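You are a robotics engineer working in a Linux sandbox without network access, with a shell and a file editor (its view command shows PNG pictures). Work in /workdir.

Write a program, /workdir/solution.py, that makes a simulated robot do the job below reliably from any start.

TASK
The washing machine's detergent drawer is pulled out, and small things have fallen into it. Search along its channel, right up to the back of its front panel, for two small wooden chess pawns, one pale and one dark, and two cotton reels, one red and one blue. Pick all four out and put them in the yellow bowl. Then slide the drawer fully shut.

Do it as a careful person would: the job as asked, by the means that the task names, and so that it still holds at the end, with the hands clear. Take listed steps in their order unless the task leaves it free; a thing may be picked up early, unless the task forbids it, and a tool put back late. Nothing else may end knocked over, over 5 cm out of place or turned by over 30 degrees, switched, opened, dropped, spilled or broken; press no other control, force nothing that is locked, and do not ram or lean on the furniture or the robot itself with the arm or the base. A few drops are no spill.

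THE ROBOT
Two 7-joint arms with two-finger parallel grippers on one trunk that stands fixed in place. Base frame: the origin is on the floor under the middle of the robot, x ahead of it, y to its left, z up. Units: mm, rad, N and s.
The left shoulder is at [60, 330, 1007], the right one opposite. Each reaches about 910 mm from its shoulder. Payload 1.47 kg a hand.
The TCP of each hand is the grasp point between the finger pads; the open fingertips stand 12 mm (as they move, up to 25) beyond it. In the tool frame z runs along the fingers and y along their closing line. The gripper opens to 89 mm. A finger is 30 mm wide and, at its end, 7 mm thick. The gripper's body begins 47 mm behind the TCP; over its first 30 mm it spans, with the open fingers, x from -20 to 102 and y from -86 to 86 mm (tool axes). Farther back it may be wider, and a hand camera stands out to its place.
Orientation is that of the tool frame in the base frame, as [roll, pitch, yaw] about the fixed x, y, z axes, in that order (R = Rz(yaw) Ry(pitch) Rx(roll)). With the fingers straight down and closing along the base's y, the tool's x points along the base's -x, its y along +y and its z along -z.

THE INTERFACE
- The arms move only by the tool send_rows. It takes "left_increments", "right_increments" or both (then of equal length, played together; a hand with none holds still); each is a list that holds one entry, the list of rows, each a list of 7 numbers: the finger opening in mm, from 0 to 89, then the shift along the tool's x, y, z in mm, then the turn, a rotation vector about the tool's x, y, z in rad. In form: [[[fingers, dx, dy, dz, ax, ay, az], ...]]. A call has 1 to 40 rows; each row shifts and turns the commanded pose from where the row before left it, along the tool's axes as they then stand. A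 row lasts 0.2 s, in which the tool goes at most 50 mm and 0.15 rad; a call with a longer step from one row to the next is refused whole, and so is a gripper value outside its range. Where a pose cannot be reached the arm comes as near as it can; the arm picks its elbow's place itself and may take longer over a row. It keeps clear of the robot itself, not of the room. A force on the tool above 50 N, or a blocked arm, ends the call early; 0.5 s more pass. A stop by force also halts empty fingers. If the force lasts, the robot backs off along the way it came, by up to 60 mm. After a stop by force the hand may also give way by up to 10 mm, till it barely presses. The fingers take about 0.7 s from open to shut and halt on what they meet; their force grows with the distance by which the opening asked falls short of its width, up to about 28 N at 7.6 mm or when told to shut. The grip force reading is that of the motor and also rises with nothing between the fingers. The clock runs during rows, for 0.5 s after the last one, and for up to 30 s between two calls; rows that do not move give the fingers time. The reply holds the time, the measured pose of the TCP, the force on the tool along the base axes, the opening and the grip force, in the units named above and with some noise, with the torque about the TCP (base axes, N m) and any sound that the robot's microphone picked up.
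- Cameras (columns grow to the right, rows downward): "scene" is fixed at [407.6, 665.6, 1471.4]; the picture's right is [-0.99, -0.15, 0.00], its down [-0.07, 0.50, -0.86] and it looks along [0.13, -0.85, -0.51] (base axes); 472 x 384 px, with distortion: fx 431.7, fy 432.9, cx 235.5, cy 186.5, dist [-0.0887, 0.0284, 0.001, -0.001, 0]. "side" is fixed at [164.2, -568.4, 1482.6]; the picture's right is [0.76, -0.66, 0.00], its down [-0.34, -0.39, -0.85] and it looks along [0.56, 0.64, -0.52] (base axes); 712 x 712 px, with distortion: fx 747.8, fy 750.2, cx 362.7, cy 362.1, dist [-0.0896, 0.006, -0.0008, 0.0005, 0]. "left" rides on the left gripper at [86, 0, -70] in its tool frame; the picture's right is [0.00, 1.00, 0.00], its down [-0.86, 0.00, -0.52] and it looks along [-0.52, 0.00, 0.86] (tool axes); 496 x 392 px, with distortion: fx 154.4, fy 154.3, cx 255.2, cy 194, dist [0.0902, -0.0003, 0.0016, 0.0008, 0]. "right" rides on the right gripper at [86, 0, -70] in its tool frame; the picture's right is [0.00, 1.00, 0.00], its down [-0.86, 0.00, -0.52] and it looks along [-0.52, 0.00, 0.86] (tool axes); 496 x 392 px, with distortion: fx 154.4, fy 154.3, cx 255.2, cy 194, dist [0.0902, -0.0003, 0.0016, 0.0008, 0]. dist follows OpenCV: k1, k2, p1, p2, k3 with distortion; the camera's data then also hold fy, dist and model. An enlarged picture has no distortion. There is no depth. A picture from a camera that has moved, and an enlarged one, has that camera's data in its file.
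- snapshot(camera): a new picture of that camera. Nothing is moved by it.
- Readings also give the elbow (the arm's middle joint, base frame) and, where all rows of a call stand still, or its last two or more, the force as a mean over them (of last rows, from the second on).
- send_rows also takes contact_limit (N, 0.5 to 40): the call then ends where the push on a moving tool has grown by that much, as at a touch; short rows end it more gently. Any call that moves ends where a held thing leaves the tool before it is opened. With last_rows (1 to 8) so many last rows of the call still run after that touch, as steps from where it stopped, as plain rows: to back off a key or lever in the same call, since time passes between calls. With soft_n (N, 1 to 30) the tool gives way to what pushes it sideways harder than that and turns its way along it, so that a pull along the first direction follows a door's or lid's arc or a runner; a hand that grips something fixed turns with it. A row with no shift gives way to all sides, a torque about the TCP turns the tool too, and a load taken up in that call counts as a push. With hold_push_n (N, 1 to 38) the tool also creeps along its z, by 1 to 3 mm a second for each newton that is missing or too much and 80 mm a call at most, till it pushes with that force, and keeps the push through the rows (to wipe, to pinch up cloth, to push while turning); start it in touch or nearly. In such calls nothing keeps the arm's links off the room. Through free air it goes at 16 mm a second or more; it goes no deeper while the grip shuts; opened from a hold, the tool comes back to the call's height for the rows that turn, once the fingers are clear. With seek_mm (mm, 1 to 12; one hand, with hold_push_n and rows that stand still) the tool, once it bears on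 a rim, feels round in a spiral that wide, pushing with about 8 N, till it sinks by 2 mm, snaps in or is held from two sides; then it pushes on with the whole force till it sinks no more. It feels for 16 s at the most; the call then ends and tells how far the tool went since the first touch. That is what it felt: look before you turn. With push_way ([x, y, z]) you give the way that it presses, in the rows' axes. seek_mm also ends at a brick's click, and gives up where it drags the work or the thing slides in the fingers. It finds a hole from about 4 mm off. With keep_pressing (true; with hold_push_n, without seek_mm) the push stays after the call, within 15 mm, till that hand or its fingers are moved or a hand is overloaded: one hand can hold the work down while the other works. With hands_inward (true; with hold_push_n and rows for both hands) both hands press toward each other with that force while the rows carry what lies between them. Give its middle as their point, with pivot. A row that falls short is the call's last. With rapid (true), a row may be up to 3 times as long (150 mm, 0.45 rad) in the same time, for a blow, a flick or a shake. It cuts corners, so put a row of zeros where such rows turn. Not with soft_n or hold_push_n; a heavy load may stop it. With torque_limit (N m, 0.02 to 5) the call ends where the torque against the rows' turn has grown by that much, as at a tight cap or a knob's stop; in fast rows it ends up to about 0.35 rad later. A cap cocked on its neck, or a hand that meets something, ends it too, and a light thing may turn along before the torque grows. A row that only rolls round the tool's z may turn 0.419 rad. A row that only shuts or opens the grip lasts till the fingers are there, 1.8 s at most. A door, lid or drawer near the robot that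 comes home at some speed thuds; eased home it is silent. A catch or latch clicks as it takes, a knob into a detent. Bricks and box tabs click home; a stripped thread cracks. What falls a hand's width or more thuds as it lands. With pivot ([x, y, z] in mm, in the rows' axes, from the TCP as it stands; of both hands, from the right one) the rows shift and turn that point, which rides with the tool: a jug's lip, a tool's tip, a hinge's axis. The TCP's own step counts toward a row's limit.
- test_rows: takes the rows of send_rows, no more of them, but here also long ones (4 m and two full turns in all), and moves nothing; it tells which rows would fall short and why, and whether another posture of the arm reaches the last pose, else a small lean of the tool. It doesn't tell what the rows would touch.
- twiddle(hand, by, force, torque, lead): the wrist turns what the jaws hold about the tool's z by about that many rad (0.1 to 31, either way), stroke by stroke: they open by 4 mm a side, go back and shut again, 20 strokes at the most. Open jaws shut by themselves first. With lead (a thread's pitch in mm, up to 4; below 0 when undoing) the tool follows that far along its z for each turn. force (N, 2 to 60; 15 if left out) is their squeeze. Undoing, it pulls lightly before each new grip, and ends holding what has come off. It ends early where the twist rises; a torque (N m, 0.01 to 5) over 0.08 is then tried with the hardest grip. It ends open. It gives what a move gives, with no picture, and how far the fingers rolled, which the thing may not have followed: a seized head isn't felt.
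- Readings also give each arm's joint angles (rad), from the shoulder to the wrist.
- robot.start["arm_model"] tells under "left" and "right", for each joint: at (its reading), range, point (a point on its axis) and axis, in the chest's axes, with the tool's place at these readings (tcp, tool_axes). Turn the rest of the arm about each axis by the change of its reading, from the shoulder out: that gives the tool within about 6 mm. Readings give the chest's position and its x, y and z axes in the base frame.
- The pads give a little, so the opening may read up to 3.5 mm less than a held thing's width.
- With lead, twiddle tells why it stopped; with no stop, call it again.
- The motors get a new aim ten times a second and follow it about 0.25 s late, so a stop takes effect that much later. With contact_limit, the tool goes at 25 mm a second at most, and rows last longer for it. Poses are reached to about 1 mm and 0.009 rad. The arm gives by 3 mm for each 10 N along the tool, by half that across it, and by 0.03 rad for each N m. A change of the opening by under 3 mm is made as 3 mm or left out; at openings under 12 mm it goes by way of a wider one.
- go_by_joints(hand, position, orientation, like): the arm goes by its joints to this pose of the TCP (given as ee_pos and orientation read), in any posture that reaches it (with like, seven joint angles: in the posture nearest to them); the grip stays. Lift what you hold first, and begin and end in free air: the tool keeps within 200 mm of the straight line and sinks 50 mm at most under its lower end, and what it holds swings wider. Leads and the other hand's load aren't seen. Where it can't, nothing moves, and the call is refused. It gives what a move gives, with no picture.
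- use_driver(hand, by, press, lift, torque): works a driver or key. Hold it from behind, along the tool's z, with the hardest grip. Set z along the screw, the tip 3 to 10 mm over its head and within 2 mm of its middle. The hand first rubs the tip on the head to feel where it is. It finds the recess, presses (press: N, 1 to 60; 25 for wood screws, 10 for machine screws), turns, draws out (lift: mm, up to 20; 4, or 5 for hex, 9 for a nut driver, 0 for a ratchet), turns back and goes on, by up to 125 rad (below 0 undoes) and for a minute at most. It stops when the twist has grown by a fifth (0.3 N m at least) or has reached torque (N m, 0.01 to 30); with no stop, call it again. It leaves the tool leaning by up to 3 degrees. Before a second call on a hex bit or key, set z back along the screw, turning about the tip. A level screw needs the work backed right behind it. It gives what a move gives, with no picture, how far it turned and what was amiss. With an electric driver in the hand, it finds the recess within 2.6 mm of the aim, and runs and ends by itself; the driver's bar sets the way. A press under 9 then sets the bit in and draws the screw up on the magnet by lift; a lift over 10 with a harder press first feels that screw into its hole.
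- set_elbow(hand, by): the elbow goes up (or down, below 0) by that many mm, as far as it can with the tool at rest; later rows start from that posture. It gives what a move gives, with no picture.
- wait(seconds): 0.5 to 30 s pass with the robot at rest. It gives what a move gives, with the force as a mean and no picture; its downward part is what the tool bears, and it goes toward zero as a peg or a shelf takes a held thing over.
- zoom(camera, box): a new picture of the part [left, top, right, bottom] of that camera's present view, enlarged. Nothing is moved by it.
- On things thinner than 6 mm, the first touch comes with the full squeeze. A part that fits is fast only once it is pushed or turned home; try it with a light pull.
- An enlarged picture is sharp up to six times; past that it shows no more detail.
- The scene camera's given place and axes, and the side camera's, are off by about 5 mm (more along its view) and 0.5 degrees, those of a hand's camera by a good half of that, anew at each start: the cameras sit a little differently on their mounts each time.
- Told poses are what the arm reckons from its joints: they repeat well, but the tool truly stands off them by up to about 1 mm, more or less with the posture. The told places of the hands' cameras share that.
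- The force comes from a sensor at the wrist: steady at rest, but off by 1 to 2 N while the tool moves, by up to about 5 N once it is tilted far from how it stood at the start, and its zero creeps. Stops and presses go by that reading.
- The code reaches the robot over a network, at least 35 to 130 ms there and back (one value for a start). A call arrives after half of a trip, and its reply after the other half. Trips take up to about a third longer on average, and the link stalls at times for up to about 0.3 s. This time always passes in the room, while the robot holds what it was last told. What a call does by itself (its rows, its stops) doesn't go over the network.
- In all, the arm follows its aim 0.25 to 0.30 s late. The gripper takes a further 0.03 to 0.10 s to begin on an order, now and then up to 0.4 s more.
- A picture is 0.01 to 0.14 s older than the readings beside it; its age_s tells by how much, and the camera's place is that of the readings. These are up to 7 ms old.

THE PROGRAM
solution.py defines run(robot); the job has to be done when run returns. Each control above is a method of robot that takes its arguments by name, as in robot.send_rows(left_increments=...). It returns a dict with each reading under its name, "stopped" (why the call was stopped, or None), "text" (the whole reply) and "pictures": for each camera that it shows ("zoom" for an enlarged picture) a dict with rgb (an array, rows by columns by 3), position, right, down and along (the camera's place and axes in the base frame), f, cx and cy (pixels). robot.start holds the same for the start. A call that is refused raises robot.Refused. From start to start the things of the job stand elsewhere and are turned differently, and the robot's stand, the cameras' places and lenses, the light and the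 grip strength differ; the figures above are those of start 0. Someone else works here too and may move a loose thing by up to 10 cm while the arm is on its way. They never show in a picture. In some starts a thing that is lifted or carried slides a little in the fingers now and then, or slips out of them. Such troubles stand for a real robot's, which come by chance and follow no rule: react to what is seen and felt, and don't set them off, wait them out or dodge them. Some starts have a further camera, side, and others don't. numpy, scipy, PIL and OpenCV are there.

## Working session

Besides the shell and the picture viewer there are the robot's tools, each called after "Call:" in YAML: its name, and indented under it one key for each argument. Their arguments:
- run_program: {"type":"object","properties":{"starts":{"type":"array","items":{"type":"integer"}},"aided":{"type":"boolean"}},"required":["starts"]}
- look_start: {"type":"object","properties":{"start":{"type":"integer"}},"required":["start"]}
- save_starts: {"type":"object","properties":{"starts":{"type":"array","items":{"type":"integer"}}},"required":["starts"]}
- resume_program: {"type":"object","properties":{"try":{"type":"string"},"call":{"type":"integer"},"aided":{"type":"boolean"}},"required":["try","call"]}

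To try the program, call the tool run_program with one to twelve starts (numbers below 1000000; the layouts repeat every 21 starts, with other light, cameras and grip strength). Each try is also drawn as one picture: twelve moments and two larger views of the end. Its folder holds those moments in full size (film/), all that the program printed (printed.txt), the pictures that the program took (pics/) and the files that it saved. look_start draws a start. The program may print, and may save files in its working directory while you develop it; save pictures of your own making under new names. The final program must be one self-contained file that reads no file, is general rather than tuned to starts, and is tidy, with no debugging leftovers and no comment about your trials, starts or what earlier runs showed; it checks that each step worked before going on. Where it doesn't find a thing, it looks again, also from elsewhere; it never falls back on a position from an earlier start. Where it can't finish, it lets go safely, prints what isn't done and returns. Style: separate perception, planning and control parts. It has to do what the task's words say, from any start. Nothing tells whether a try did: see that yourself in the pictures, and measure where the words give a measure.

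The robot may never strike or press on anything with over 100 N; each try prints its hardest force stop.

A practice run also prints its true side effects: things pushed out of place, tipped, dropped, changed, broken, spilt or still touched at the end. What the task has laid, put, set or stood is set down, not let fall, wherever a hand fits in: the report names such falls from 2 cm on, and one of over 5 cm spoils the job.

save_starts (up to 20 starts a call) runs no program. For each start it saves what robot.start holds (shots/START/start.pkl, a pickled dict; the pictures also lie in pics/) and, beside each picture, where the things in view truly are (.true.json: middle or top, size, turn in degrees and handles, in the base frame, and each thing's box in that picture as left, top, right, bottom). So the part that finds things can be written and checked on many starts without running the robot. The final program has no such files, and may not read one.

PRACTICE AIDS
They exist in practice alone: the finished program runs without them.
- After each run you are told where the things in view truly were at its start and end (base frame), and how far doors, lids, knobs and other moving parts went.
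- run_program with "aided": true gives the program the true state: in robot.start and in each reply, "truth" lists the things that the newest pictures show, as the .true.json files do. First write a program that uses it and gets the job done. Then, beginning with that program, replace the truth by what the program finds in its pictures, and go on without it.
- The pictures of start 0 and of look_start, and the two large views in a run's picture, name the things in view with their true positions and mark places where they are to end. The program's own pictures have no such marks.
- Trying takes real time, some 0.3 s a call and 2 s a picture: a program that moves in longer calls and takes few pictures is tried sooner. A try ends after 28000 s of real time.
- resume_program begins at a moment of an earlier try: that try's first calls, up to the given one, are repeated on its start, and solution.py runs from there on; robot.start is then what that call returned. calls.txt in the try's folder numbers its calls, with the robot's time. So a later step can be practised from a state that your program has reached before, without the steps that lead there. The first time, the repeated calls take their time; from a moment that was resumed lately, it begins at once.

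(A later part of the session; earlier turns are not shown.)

Call:
save_starts:
  starts: [20,21,22,23,24,25,26,27,28,29,30,31,32,33,34,35,36,37,38,39]

```text
shots/20: start.pkl, pics/000_scene.true.json, pics/000_right.true.json, pics/000_left.true.json, pics/000_side.true.json
shots/21: start.pkl, pics/000_scene.true.json, pics/000_right.true.json, pics/000_left.true.json, pics/000_side.true.json
shots/22: start.pkl, pics/000_scene.true.json, pics/000_right.true.json, pics/000_left.true.json, pics/000_side.true.json
shots/23: start.pkl, pics/000_scene.true.json, pics/000_right.true.json, pics/000_left.true.json, pics/000_side.true.json
shots/24: start.pkl, pics/000_scene.true.json, pics/000_right.true.json, pics/000_left.true.json, pics/000_side.true.json
shots/25: start.pkl, pics/000_scene.true.json, pics/000_right.true.json, pics/000_left.true.json, pics/000_side.true.json
shots/26: start.pkl, pics/000_scene.true.json, pics/000_right.true.json, pics/000_left.true.json, pics/000_side.true.json
shots/27: start.pkl, pics/000_scene.true.json, pics/000_right.true.json, pics/000_left.true.json, pics/000_side.true.json
shots/28: start.pkl, pics/000_scene.true.json, pics/000_right.true.json, pics/000_left.true.json, pics/000_side.true.json
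shots/29: start.pkl, pics/000_scene.true.json, pics/000_right.true.json, pics/000_left.true.json, pics/000_side.true.json
shots/30: start.pkl, pics/000_scene.true.json, pics/000_right.true.json, pics/000_left.true.json, pics/000_side.true.json
shots/31: start.pkl, pics/000_scene.true.json, pics/000_right.true.json, pics/000_left.true.json, pics/000_side.true.json
shots/32: start.pkl, pics/000_scene.true.json, pics/000_right.true.json, pics/000_left.true.json, pics/000_side.true.json
shots/33: start.pkl, pics/000_scene.true.json, pics/000_right.true.json, pics/000_left.true.json, pics/000_side.true.json
shots/34: start.pkl, pics/000_scene.true.json, pics/000_right.true.json, pics/000_left.true.json, pics/000_side.true.json
shots/35: start.pkl, pics/000_scene.true.json, pics/000_right.true.json, pics/000_left.true.json, pics/000_side.true.json
shots/36: start.pkl, pics/000_scene.true.json, pics/000_right.true.json, pics/000_left.true.json, pics/000_side.true.json
shots/37: start.pkl, pics/000_scene.true.json, pics/000_right.true.json, pics/000_left.true.json, pics/000_side.true.json
shots/38: start.pkl, pics/000_scene.true.json, pics/000_right.true.json, pics/000_left.true.json, pics/000_side.true.json
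shots/39: start.pkl, pics/000_scene.true.json, pics/000_right.true.json, pics/000_left.true.json, pics/000_side.true.json
```

```bash
cd /workdir; cat > summ2.py <<'E'
import pickle,json,glob,numpy as np
def truth(s):
    T={}
    for f in glob.glob(f'shots/{s}/pics/*.true.json'):
        for t in json.load(open(f))['things']:
            T[(t['name'],tuple(t['centre']))]=t
    return list(T.values())
if __name__=='__main__':
  for s in range(40):
    d=pickle.load(open(f'shots/{s}/start.pkl','rb'))
    T=truth(s)
    dr=[t for t in T if t['name']=='detergent drawer'][0]
    c=np.array(dr['centre'][:2]); h=np.array(dr['handles'][0][:2]); a=-np.array(dr['axis'][:2]); a/=np.linalg.norm(a); b=np.array([-a[1],a[0]])
    out=[]
    for t in sorted(T,key=lambda t:t['name']):
        if t['name'] in('chess pawn','cotton reel','cereal bowl'):
            p=np.array(t['centre'][:2])-c
            out.append(f"{t['name'][-4:]}({p@a:.0f},{p@b:.0f})")
    print(s,'side' in d['pictures'],c,f"{np.degrees(np.arctan2(a[1],a[0])):.0f}",dr['now'],' '.join(out), d['pictures']['left']['f'],d['pictures']['scene']['f'],d['pictures']['scene']['rgb'].shape[:2])
E
python3 summ2.py
python3 - <<'E'
from PIL import Image
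import numpy as np
for name,cam,n in (('scene','scene',20),):
    ims=[Image.open(f'/workdir/shots/{s}/pics/000_{cam}.png').convert('RGB').resize((472,384)) for s in range(21)]
    for k in range(2):
        M=Image.new('RGB',(472*4,384*3))
        for i,im in enumerate(ims[k*12:k*12+12]): M.paste(im,((i%4)*472,(i//4)*384))
        M.save(f'/workdir/pics/m_{cam}{k}.png')
E
```

```text
0 True [458.   3.] -6 130.0 bowl(331,38) pawn(-12,-31) pawn(-6,18) reel(44,-32) reel(44,28) 154.4 431.7 (384, 472)
1 True [335. 139.] -1 130.0 bowl(520,-34) pawn(1,-27) pawn(-0,46) reel(43,-33) reel(44,27) 154.4 370.0 (384, 472)
2 True [381.  55.] 1 130.0 bowl(379,-5) pawn(1,-28) pawn(1,22) reel(44,-33) reel(45,27) 154.4 414.4 (384, 472)
3 True [256. 108.] -2 130.0 bowl(319,-146) pawn(1,-27) pawn(-12,42) reel(44,-32) reel(55,34) 154.4 389.4 (384, 472)
4 True [339. 131.] 5 130.0 bowl(242,-45) pawn(2,-27) pawn(2,23) reel(45,-32) reel(44,29) 154.4 438.1 (384, 472)
5 True [350. 106.] 2 130.0 bowl(280,47) pawn(1,-28) pawn(2,22) reel(44,-32) reel(45,28) 154.4 459.2 (384, 472)
6 True [327.  -8.] -3 130.0 bowl(467,-46) pawn(0,-28) pawn(1,22) reel(44,-33) reel(44,27) 154.4 384.1 (384, 472)
7 True [291. 179.] 5 130.0 bowl(370,-195) pawn(1,-28) pawn(2,22) reel(44,-33) reel(45,27) 154.4 427.1 (384, 472)
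8 True [426.   7.] -3 130.0 bowl(401,40) pawn(-13,-49) pawn(-9,45) reel(44,-32) reel(44,28) 154.4 387.5 (384, 472)
9 True [313.  56.] -6 130.0 bowl(371,-10) pawn(1,-27) pawn(1,22) reel(44,-32) reel(44,28) 154.4 404.8 (384, 472)
10 True [432.  29.] 41 130.0 bowl(297,-203) pawn(1,-28) pawn(-13,32) reel(45,-33) reel(44,28) 154.4 419.4 (384, 472)
11 True [367. -63.] -3 130.0 bowl(291,-16) pawn(-11,-48) pawn(2,23) reel(57,-23) reel(45,27) 154.4 436.5 (384, 472)
12 True [316. 111.] -3 130.0 bowl(274,-93) pawn(-7,-29) pawn(1,23) reel(44,-31) reel(43,29) 154.4 452.8 (384, 472)
13 True [330. -43.] 4 130.0 bowl(278,-152) pawn(1,-27) pawn(14,41) reel(44,-32) reel(60,22) 154.4 422.9 (384, 472)
14 True [294.  65.] -1 130.0 bowl(324,-164) pawn(-12,-48) pawn(-1,39) reel(44,-32) reel(43,28) 154.4 465.6 (384, 472)
15 True [335. 168.] 1 130.0 bowl(540,27) pawn(-7,-29) pawn(2,23) reel(45,-32) reel(45,28) 154.4 403.5 (384, 472)
16 True [341. 143.] 6 130.0 bowl(504,-123) pawn(1,-27) pawn(1,23) reel(44,-32) reel(43,27) 154.4 434.2 (384, 472)
17 True [255.   1.] 3 130.0 bowl(527,25) pawn(1,-27) pawn(1,23) reel(44,-32) reel(44,28) 154.4 417.3 (384, 472)
18 True [395. -23.] -2 130.0 bowl(309,-50) pawn(1,-27) pawn(0,23) reel(51,-47) reel(44,28) 154.4 405.5 (384, 472)
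19 True [288.  14.] 5 130.0 bowl(341,-171) pawn(1,-27) pawn(-10,44) reel(45,-33) reel(44,28) 154.4 422.7 (384, 472)
20 True [433. -39.] 3 130.0 bowl(336,1) pawn(-12,-29) pawn(1,23) reel(44,-33) reel(45,27) 154.4 427.2 (384, 472)
21 True [458.   3.] -6 130.0 bowl(331,38) pawn(-12,-31) pawn(-6,18) reel(44,-32) reel(44,28) 154.4 412.8 (384, 472)
22 True [335. 139.] -1 130.0 bowl(520,-34) pawn(1,-27) pawn(-0,46) reel(43,-33) reel(44,27) 154.4 376.8 (384, 472)
23 True [381.  55.] 1 130.0 bowl(379,-5) pawn(1,-28) pawn(1,22) reel(44,-33) reel(45,27) 154.4 405.7 (384, 472)
24 True [256. 108.] -2 130.0 bowl(319,-146) pawn(1,-27) pawn(-12,42) reel(44,-32) reel(55,34) 154.4 432.6 (384, 472)
25 True [339. 131.] 5 130.0 bowl(242,-45) pawn(2,-27) pawn(2,23) reel(45,-32) reel(44,29) 154.4 439.7 (384, 472)
26 True [350. 106.] 2 130.0 bowl(280,47) pawn(1,-28) pawn(2,22) reel(44,-32) reel(45,28) 154.4 438.5 (384, 472)
27 True [327.  -8.] -3 130.0 bowl(467,-46) pawn(0,-28) pawn(1,22) reel(44,-33) reel(44,27) 154.4 399.6 (384, 472)
28 True [291. 178.] 5 130.0 bowl(370,-195) pawn(2,-27) pawn(2,23) reel(44,-32) reel(45,28) 154.4 478.4 (384, 472)
29 True [426.   7.] -3 130.0 bowl(401,40) pawn(-13,-49) pawn(-9,45) reel(44,-32) reel(44,28) 154.4 378.0 (384, 472)
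30 True [313.  56.] -6 130.0 bowl(371,-10) pawn(1,-27) pawn(1,22) reel(44,-32) reel(44,28) 154.4 410.6 (384, 472)
31 True [432.  29.] 41 130.0 bowl(297,-203) pawn(1,-28) pawn(-13,32) reel(45,-33) reel(44,28) 154.4 400.7 (384, 472)
32 True [367. -63.] -3 130.0 bowl(291,-16) pawn(-11,-48) pawn(2,23) reel(57,-23) reel(45,27) 154.4 463.8 (384, 472)
33 True [316. 111.] -3 130.0 bowl(274,-93) pawn(-7,-29) pawn(1,23) reel(44,-31) reel(43,29) 154.4 451.5 (384, 472)
34 True [330. -43.] 4 130.0 bowl(278,-152) pawn(1,-27) pawn(14,41) reel(44,-32) reel(60,22) 154.4 446.3 (384, 472)
35 True [294.  65.] -1 130.0 bowl(324,-164) pawn(-12,-48) pawn(-1,39) reel(44,-32) reel(43,28) 154.4 432.7 (384, 472)
36 True [335. 169.] 1 130.0 bowl(539,26) pawn(-7,-30) pawn(2,22) reel(45,-32) reel(44,28) 154.4 382.7 (384, 472)
37 True [341. 143.] 6 130.0 bowl(504,-123) pawn(1,-27) pawn(0,22) reel(44,-32) reel(43,27) 154.4 396.4 (384, 472)
38 True [255.   1.] 3 130.0 bowl(527,25) pawn(1,-27) pawn(1,23) reel(44,-32) reel(44,28) 154.4 427.5 (384, 472)
39 True [395. -23.] -2 130.0 bowl(309,-50) pawn(1,-27) pawn(0,23) reel(51,-47) reel(44,28) 154.4 405.5 (384, 472)
```

View /workdir/pics/m_scene0.png

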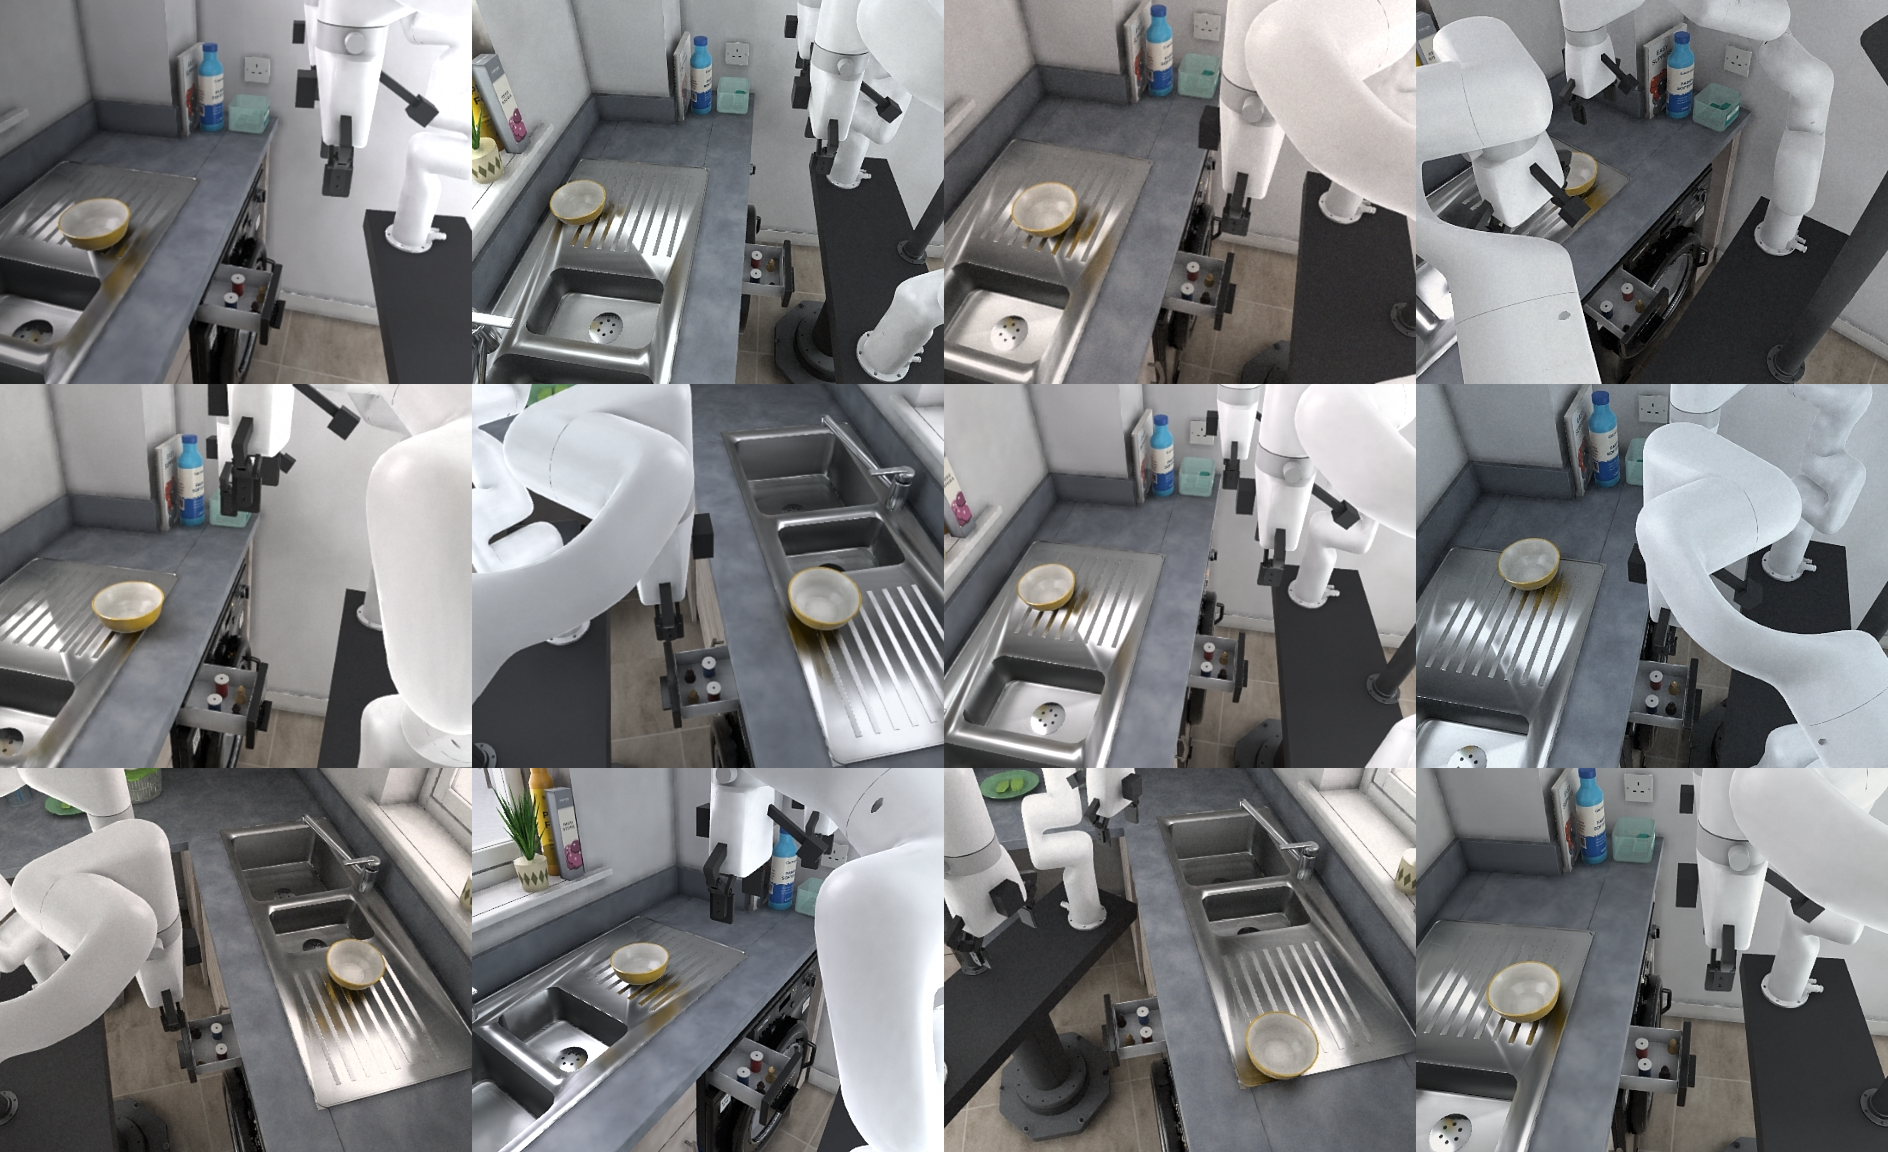

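```bash
cd /workdir; python3 - <<'E'
from PIL import Image
import numpy as np
for cam in ('left','side'):
    ims=[Image.open(f'/workdir/shots/{s}/pics/000_{cam}.png').convert('RGB').resize((496,392) if cam=='left' else (450,450)) for s in range(21)]
    w,h=ims[0].size
    M=Image.new('RGB',(w*4,h*3))
    for i,s in enumerate([1,3,4,7,8,10,13,14,15,17,19,20]): M.paste(ims[s],((i%4)*w,(i//4)*h))
    M.save(f'/workdir/pics/m_{cam}.png')
E
```

```text
(no output)
```

View /workdir/pics/m_left.png

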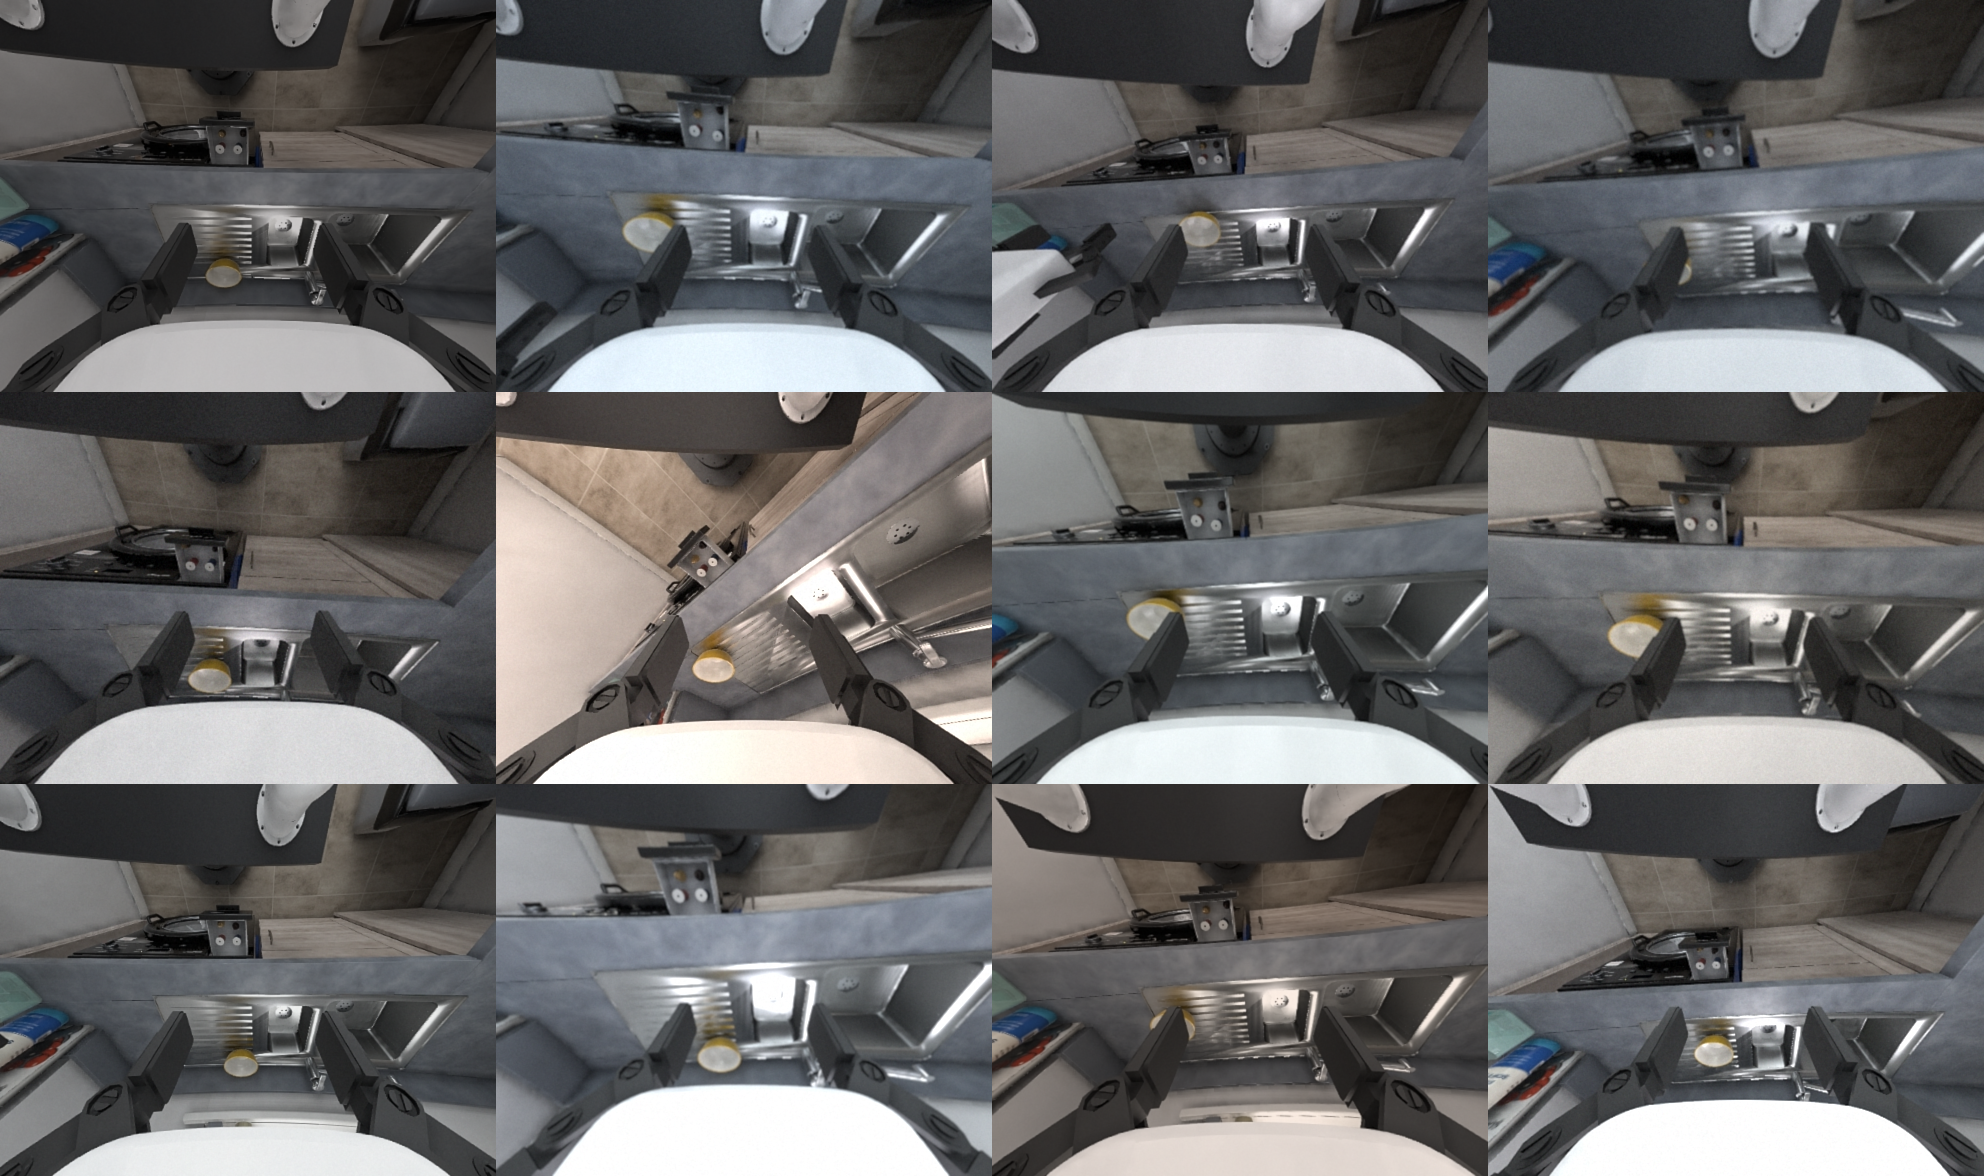

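View /workdir/pics/m_side.png

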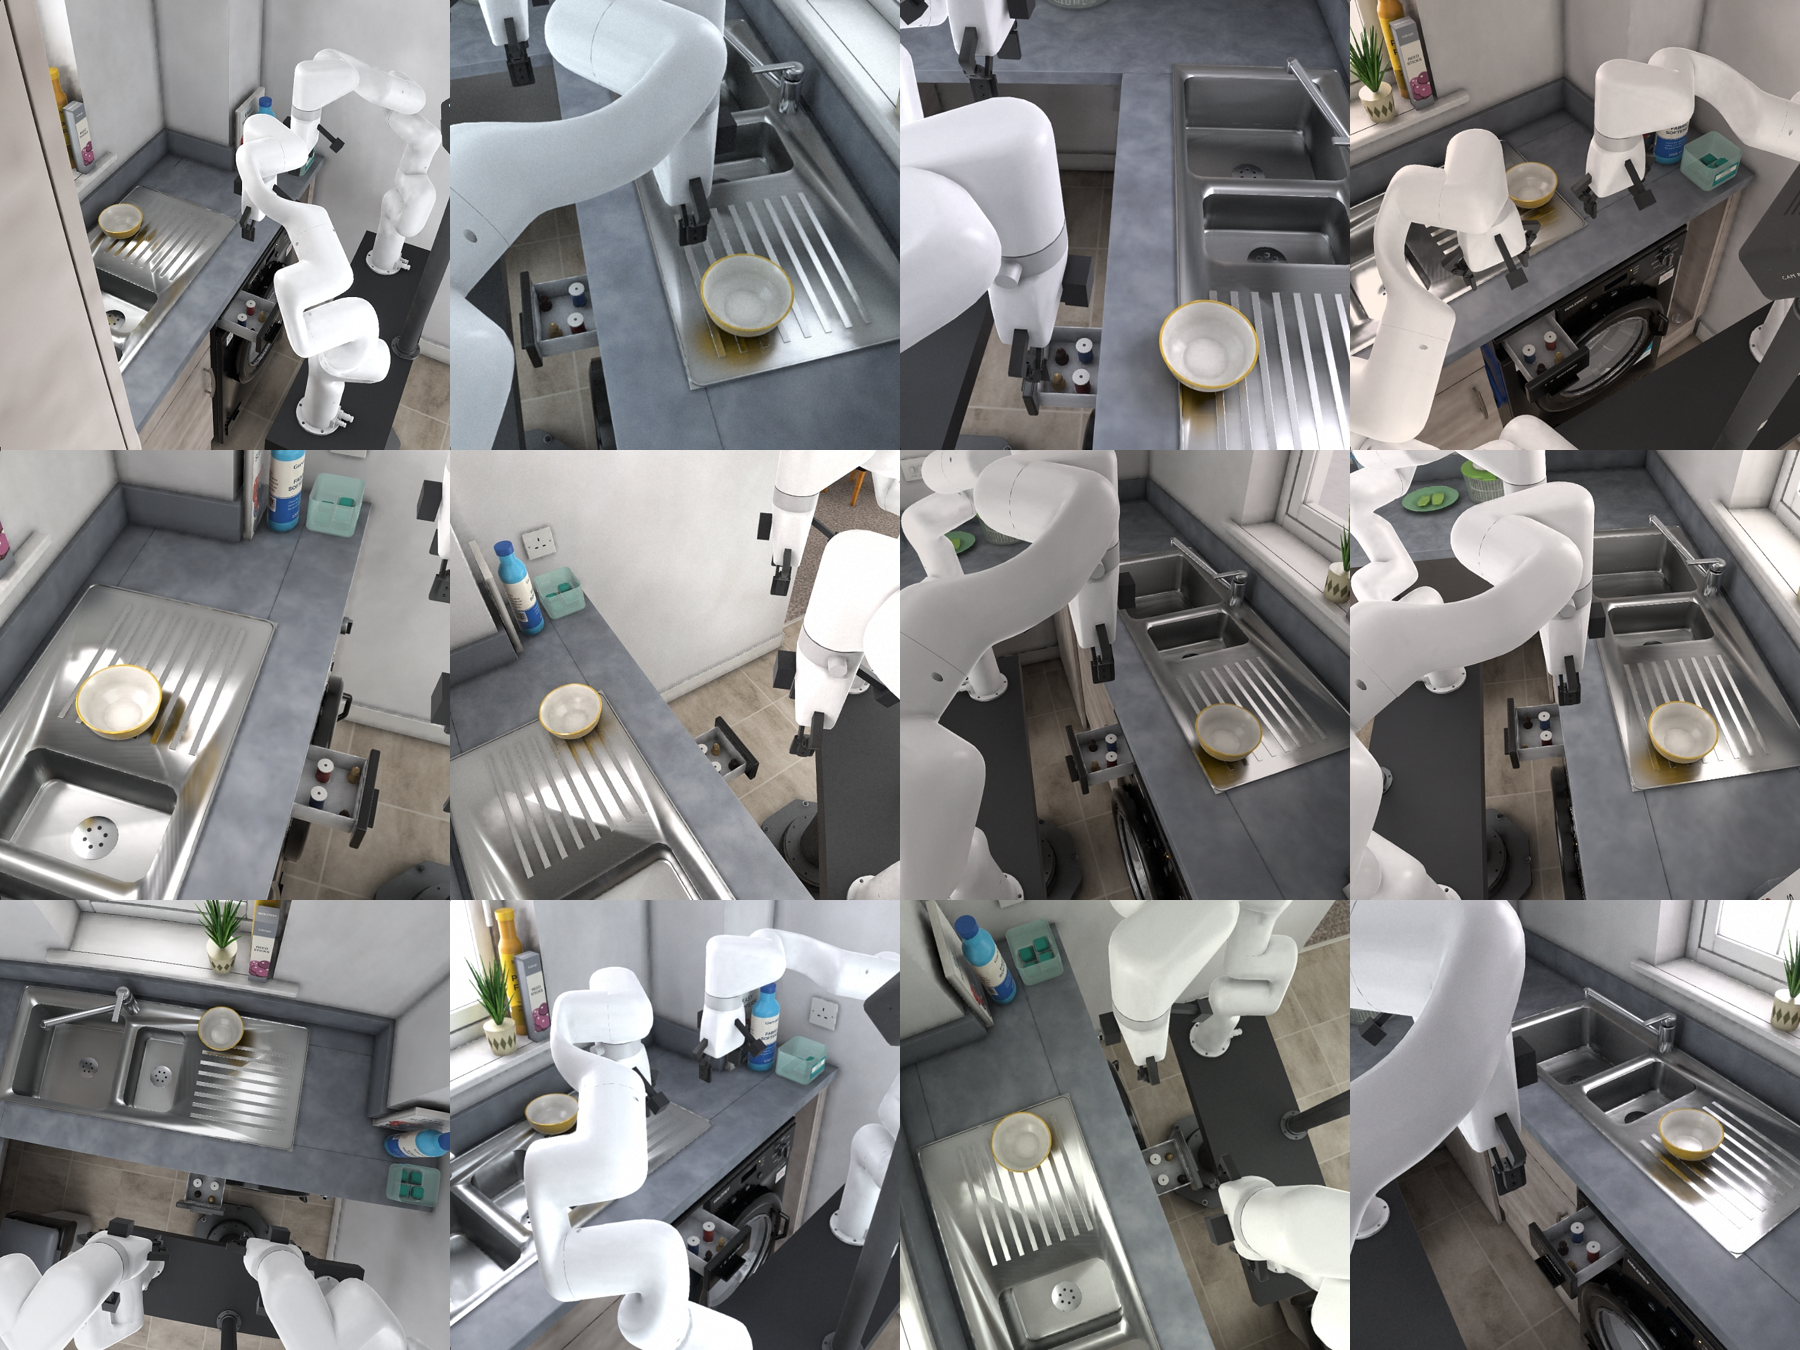

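```bash
cd /workdir; cat > lib.py <<'E'
import numpy as np, pickle, cv2
from scipy.spatial.transform import Rotation as Rot
def pose(r,h): return np.array(r[h+'_ee_pos'],float), Rot.from_euler('xyz',r[h+'_orientation']).as_matrix()
def down(yaw,tilt=0.0):
    # tool x = -(cos yaw, sin yaw); tilt>0: fingertips point forward (along +yaw dir)
    R0=np.array([[-1,0,0],[0,1,0],[0,0,-1.]]).T
    return Rot.from_euler('z',yaw).as_matrix()@Rot.from_euler('y',-tilt).as_matrix()@R0
def rows_to(p0,R0,p1,R1,g,step=40,ang=0.12):
    rv=Rot.from_matrix(R0.T@R1).as_rotvec()
    n=int(max(1,np.ceil(np.linalg.norm(p1-p0)/step),np.ceil(np.linalg.norm(rv)/ang)))
    rows=[];R=R0
    for i in range(n):
        d=R.T@((p1-p0)/n); rows.append([float(g),*map(float,d),*map(float,rv/n)]); R=R@Rot.from_rotvec(rv/n).as_matrix()
    return rows
class B:
    def __init__(s,robot): s.robot=robot; s.r=robot.start; s.g={'left':88.7,'right':88.7}; s.n=0
    def go(s,h,p,R,g=None,step=40,**k):
        if g is not None: s.g[h]=g
        p0,R0=pose(s.r,h)
        rows=rows_to(p0,R0,np.array(p,float),R,s.g[h],step)
        s.r=s.robot.send_rows(**{h+'_increments':[rows]},**k)
        print('go',h,np.round(p,1),'->',s.r[h+'_ee_pos'],s.r[h+'_orientation'],s.r[h+'_contact_force'],s.r[h+'_finger_gap'],s.r['stopped'],list(s.r.get('pictures',{})))
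        return s.r
    def save(s,name,pic):
        pickle.dump({'pic':pic,'r':{k:v for k,v in s.r.items() if k not in('pictures',)}},open(name+'.pkl','wb'))
    def zoom(s,cam,box,name):
        r=s.robot.zoom(camera=cam,box=[int(b) for b in box]); p=r['pictures']['zoom']; s.save(name,p); return p
    def snap(s,cam,name):
        r=s.robot.snapshot(camera=cam); p=r['pictures'][cam]; s.save(name,p); return p
def project(pic,P):
    P=np.atleast_2d(P)-pic['position']
    x=P@pic['right']/(P@pic['along']); y=P@pic['down']/(P@pic['along'])
    d=pic.get('dist')
    if d is not None:
        k1,k2,p1,p2,k3=d; r2=x*x+y*y; k=1+k1*r2+k2*r2*r2+k3*r2**3
        x,y=x*k+2*p1*x*y+p2*(r2+2*x*x), y*k+p1*(r2+2*y*y)+2*p2*x*y
    return np.stack([pic['cx']+pic['f']*x,pic['cy']+pic.get('fy',pic['f'])*y],-1)
E
cat > body.py <<'E'
def run(robot):
    b=B(robot)
    T=robot.start['truth']
    print(T)
    dr=[t for t in T if t['name']=='detergent drawer'][0]
    c=np.array(dr['centre']); a=-np.array(dr['axis']); a/=np.linalg.norm(a); yaw=np.arctan2(a[1],a[0])
    for cam in('side','scene'):
        pic=robot.start['pictures'][cam]
        u,v=project(pic,c+a*20)[0]; w=100 if cam=='side' else 60
        p=b.zoom(cam,[u-w,v-w,u+w,v+w],'z0_'+cam)
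        print({k:(v if k!='rgb' else v.shape) for k,v in p.items()})
    r=b.go('right',[330,-330,1200],down(0))
    print(r['text'])
    for i,(d,z) in enumerate([(0,1050),(40,1000),(0,930)]):
        r=b.go('left',[*(c+a*d)[:2],z],down(yaw))
        pic=b.snap('left',f's{i}')
        u,v=project(pic,c+a*20)[0]; w=80
        p=b.zoom('left',[u-w,max(0,v-w),u+w,v+w],f'z{i+1}')
        print({k:(v if k!='rgb' else v.shape) for k,v in p.items()})
    print(r['text'])
    b.snap('side','side1'); b.snap('scene','scene1'); b.snap('right','right1')
E
cat lib.py body.py > solution.py
```

```text
(no output)
```

Call:
run_program:
  starts: [0]
  aided: true

```text
start 0: the program ran to its end; ended at 8 s after 15 calls; force stops 0; side effects: none; picture: runs/003_start0/film.png
truly, at the start (base frame, mm): chess pawn middle [443.0, -27.0, 780.0], turned -121.0 degrees; cereal bowl middle [791.0, 4.0, 940.0], turned -159.0 degrees; chess pawn middle [454.0, 22.0, 780.0], turned -178.0 degrees; cotton reel middle [498.0, -34.0, 784.0], turned -96.0 degrees; cotton reel middle [505.0, 26.0, 784.0], turned -96.0 degrees; detergent drawer middle [458.0, 3.0, 780.0], slid to 130.0 (shut 0.0, open 130.0)
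truly, at the end (base frame, mm): chess pawn middle [443.0, -27.0, 780.0], turned -121.0 degrees; cereal bowl middle [791.0, 4.0, 940.0], turned -159.0 degrees; chess pawn middle [454.0, 22.0, 780.0], turned -178.0 degrees; cotton reel middle [498.0, -34.0, 784.0], turned -96.0 degrees; cotton reel middle [505.0, 26.0, 784.0], turned -96.0 degrees; detergent drawer middle [458.0, 3.0, 780.0], slid to 130.0 (shut 0.0, open 130.0); washing machine delay button middle [517.0, -195.0, 752.0], slid to -0.0 (shut 0.0, open 2.0); washing machine speed button middle [510.0, -260.0, 752.0], slid to -0.0 (shut 0.0, open 2.0); washing machine start button middle [503.0, -324.0, 752.0], slid to -0.0 (shut 0.0, open 2.0); laundry capsule middle [529.0, -624.0, 944.0], turned -96.0 degrees; laundry capsule middle [529.0, -624.0, 924.0], turned -96.0 degrees
truly, parts that move: detergent drawer slides from 0 (shut) to 130 (open) mm: 130 at the start, 130 to 130 on the way, 130 at the end; washing machine delay button slides from 0 (shut) to 2 (open) mm: -0 at the start, -0 to -0 on the way, -0 at the end; washing machine speed button slides from 0 (shut) to 2 (open) mm: -0 at the start, -0 to -0 on the way, -0 at the end; washing machine start button slides from 0 (shut) to 2 (open) mm: -0 at the start, -0 to -0 on the way, -0 at the end
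orque: [-0.07, 0.01, 0.0]
left_finger_gap: 88.7
left_finger_force: 0.3
left_joint angles: [0.644, -0.398, -0.112, 1.703, -0.045, 1.834, -2.613]
left_elbow: [11.1, 373.9, 1297.0]
right_ee_pos: [330.0, -329.5, 1199.4]
right_orientation: [3.141, 0.0, -3.14]
right_contact_force: [0.3, 0.9, 0.2]
right_ft_torque: [-0.11, 0.03, -0.01]
right_finger_gap: 88.7
right_finger_force: 0.0
right_joint angles: [1.101, -0.778, -0.524, 1.852, -0.389, 1.969, -2.59]
right_elbow: [4.9, -496.0, 1248.1]
right joints allow a turn about the tool's z of: [6.283, -1.396]
chest position: [-0.0, 0.3, 1006.9]
chest axes: [[1.0, 0.0, 0.0], [0.0, 1.0, -0.0003], [0.0, 0.0003, 1.0]]
go left [ 458.    3. 1050.] -> [458.0, 2.7, 1051.4] [3.138, 0.004, 3.031] [-0.1, 0.1, 0.2] 88.7 None []
{'position': array([ 371.9,   13. , 1121.5]), 'right': array([0.1085, 0.9941, 0.0028]), 'down': array([ 0.8488, -0.0941,  0.5203]), 'along': array([ 0.5174, -0.0541, -0.854 ]), 'f': 387.4, 'cx': 251.0, 'cy': 285.6, 'age_s': 0.114, 'rgb': (388, 496, 3)}
go left [ 497.8   -1.4 1000. ] -> [497.6, -1.0, 999.0] [-3.136, -0.009, 3.034] [-0.2, 0.0, -0.2] 88.7 None []
{'position': array([ 412.1,    9.7, 1070.4]), 'right': array([ 0.1079,  0.9942, -0.0061]), 'down': array([ 0.8541, -0.0895,  0.5123]), 'along': array([ 0.5088, -0.0605, -0.8588]), 'f': 390.9, 'cx': 248.6, 'cy': 314.7, 'age_s': 0.123, 'rgb': (388, 496, 3)}
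go left [458.   3. 930.] -> [458.3, 3.3, 929.6] [3.14, 0.005, 3.033] [0.1, 0.2, 0.0] 88.7 None []
{'position': array([372.2,  13.5, 999.5]), 'right': array([0.1079, 0.9942, 0.0011]), 'down': array([ 0.8474, -0.0925,  0.5229]), 'along': array([ 0.5199, -0.0555, -0.8524]), 'f': 383.5, 'cx': 250.9, 'cy': 231.4, 'age_s': 0.129, 'rgb': (388, 496, 3)}
time: 7.8
left_ee_pos: [458.3, 3.3, 929.6]
left_orientation: [3.14, 0.005, 3.033]
left_contact_force: [0.1, 0.2, 0.0]
left_ft_torque: [-0.03, 0.0, 0.0]
left_finger_gap: 88.7
left_finger_force: 0.1
left_joint angles: [0.693, 0.182, -0.003, 1.929, -0.005, 1.026, -2.559]
left_elbow: [141.0, 263.0, 1286.0]
right_ee_pos: [329.9, -329.7, 1199.7]
right_orientation: [-3.14, 0.0, -3.14]
right_contact_force: [0.2, 0.1, -0.3]
right_ft_torque: [-0.01, 0.02, 0.0]
right_finger_gap: 88.7
right_finger_force: 0.2
right_joint angles: [1.101, -0.777, -0.522, 1.85, -0.389, 1.97, -2.588]
right_elbow: [4.9, -496.0, 1248.1]
left joints allow a turn about the tool's z of: [0.524, -5.76]
chest position: [-0.0, 0.0, 1006.9]
chest axes: [[1.0, 0.0, 0.0], [0.0, 1.0, 0.0], [0.0, 0.0, 1.0]]
```

```bash
cd /workdir/runs/003_start0; ls . pics film; cat calls.txt; python3 - <<'E'
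import pickle,cv2,numpy as np
ims=[]
for n in ['z0_side','z0_scene','z1','z2','z3','s2']:
    p=pickle.load(open(n+'.pkl','rb'))['pic']; print(n,p['rgb'].shape,p['f'])
    im=p['rgb']; im=cv2.resize(im,None,fx=660/im.shape[1],fy=660/im.shape[1],interpolation=cv2.INTER_CUBIC)
    o=np.zeros((660,660,3),np.uint8); o[:im.shape[0]]=im[:660]; ims.append(o)
cv2.imwrite('/workdir/pics/a.png',np.vstack([np.hstack(ims[:3]),np.hstack(ims[3:])])[...,::-1])
E
```

```text
.:
calls.txt
film
film.png
pics
printed.txt
right1.pkl
s0.pkl
s1.pkl
s2.pkl
scene1.pkl
side1.pkl
solution.py
z0_scene.pkl
z0_side.pkl
z1.pkl
z2.pkl
z3.pkl

film:
00_0s.png
01_0s.png
02_6s.png
03_6s.png
04_6s.png
05_6s.png
06_8s.png
07_8s.png
08_8s.png
09_8s.png
10_8s.png
11_8s.png

pics:
000_left.json
000_left.png
000_right.json
000_right.png
000_scene.json
000_scene.png
000_side.json
000_side.png
001_zoom.json
001_zoom.png
002_zoom.json
002_zoom.png
005_left.json
005_left.png
006_zoom.json
006_zoom.png
009_left.json
009_left.png
010_zoom.json
010_zoom.png
012_left.json
012_left.png
013_zoom.json
013_zoom.png
014_side.json
014_side.png
015_scene.json
015_scene.png
016_right.json
016_right.png
1 0.1 s zoom
2 0.2 s zoom
3 1.8 s send_rows
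4 4.5 s send_rows
5 4.6 s snapshot
6 4.7 s zoom
7 5.9 s send_rows
8 5.9 s snapshot
9 6.0 s zoom
10 7.8 s send_rows
11 7.9 s snapshot
12 8.0 s zoom
13 8.0 s snapshot
14 8.1 s snapshot
15 8.2 s snapshot
z0_side (712, 712, 3) 2566.2
z0_scene (383, 472, 3) 1349.4
z1 (388, 496, 3) 387.4
z2 (388, 496, 3) 390.9
z3 (388, 496, 3) 383.5
s2 (392, 496, 3) 154.4
```

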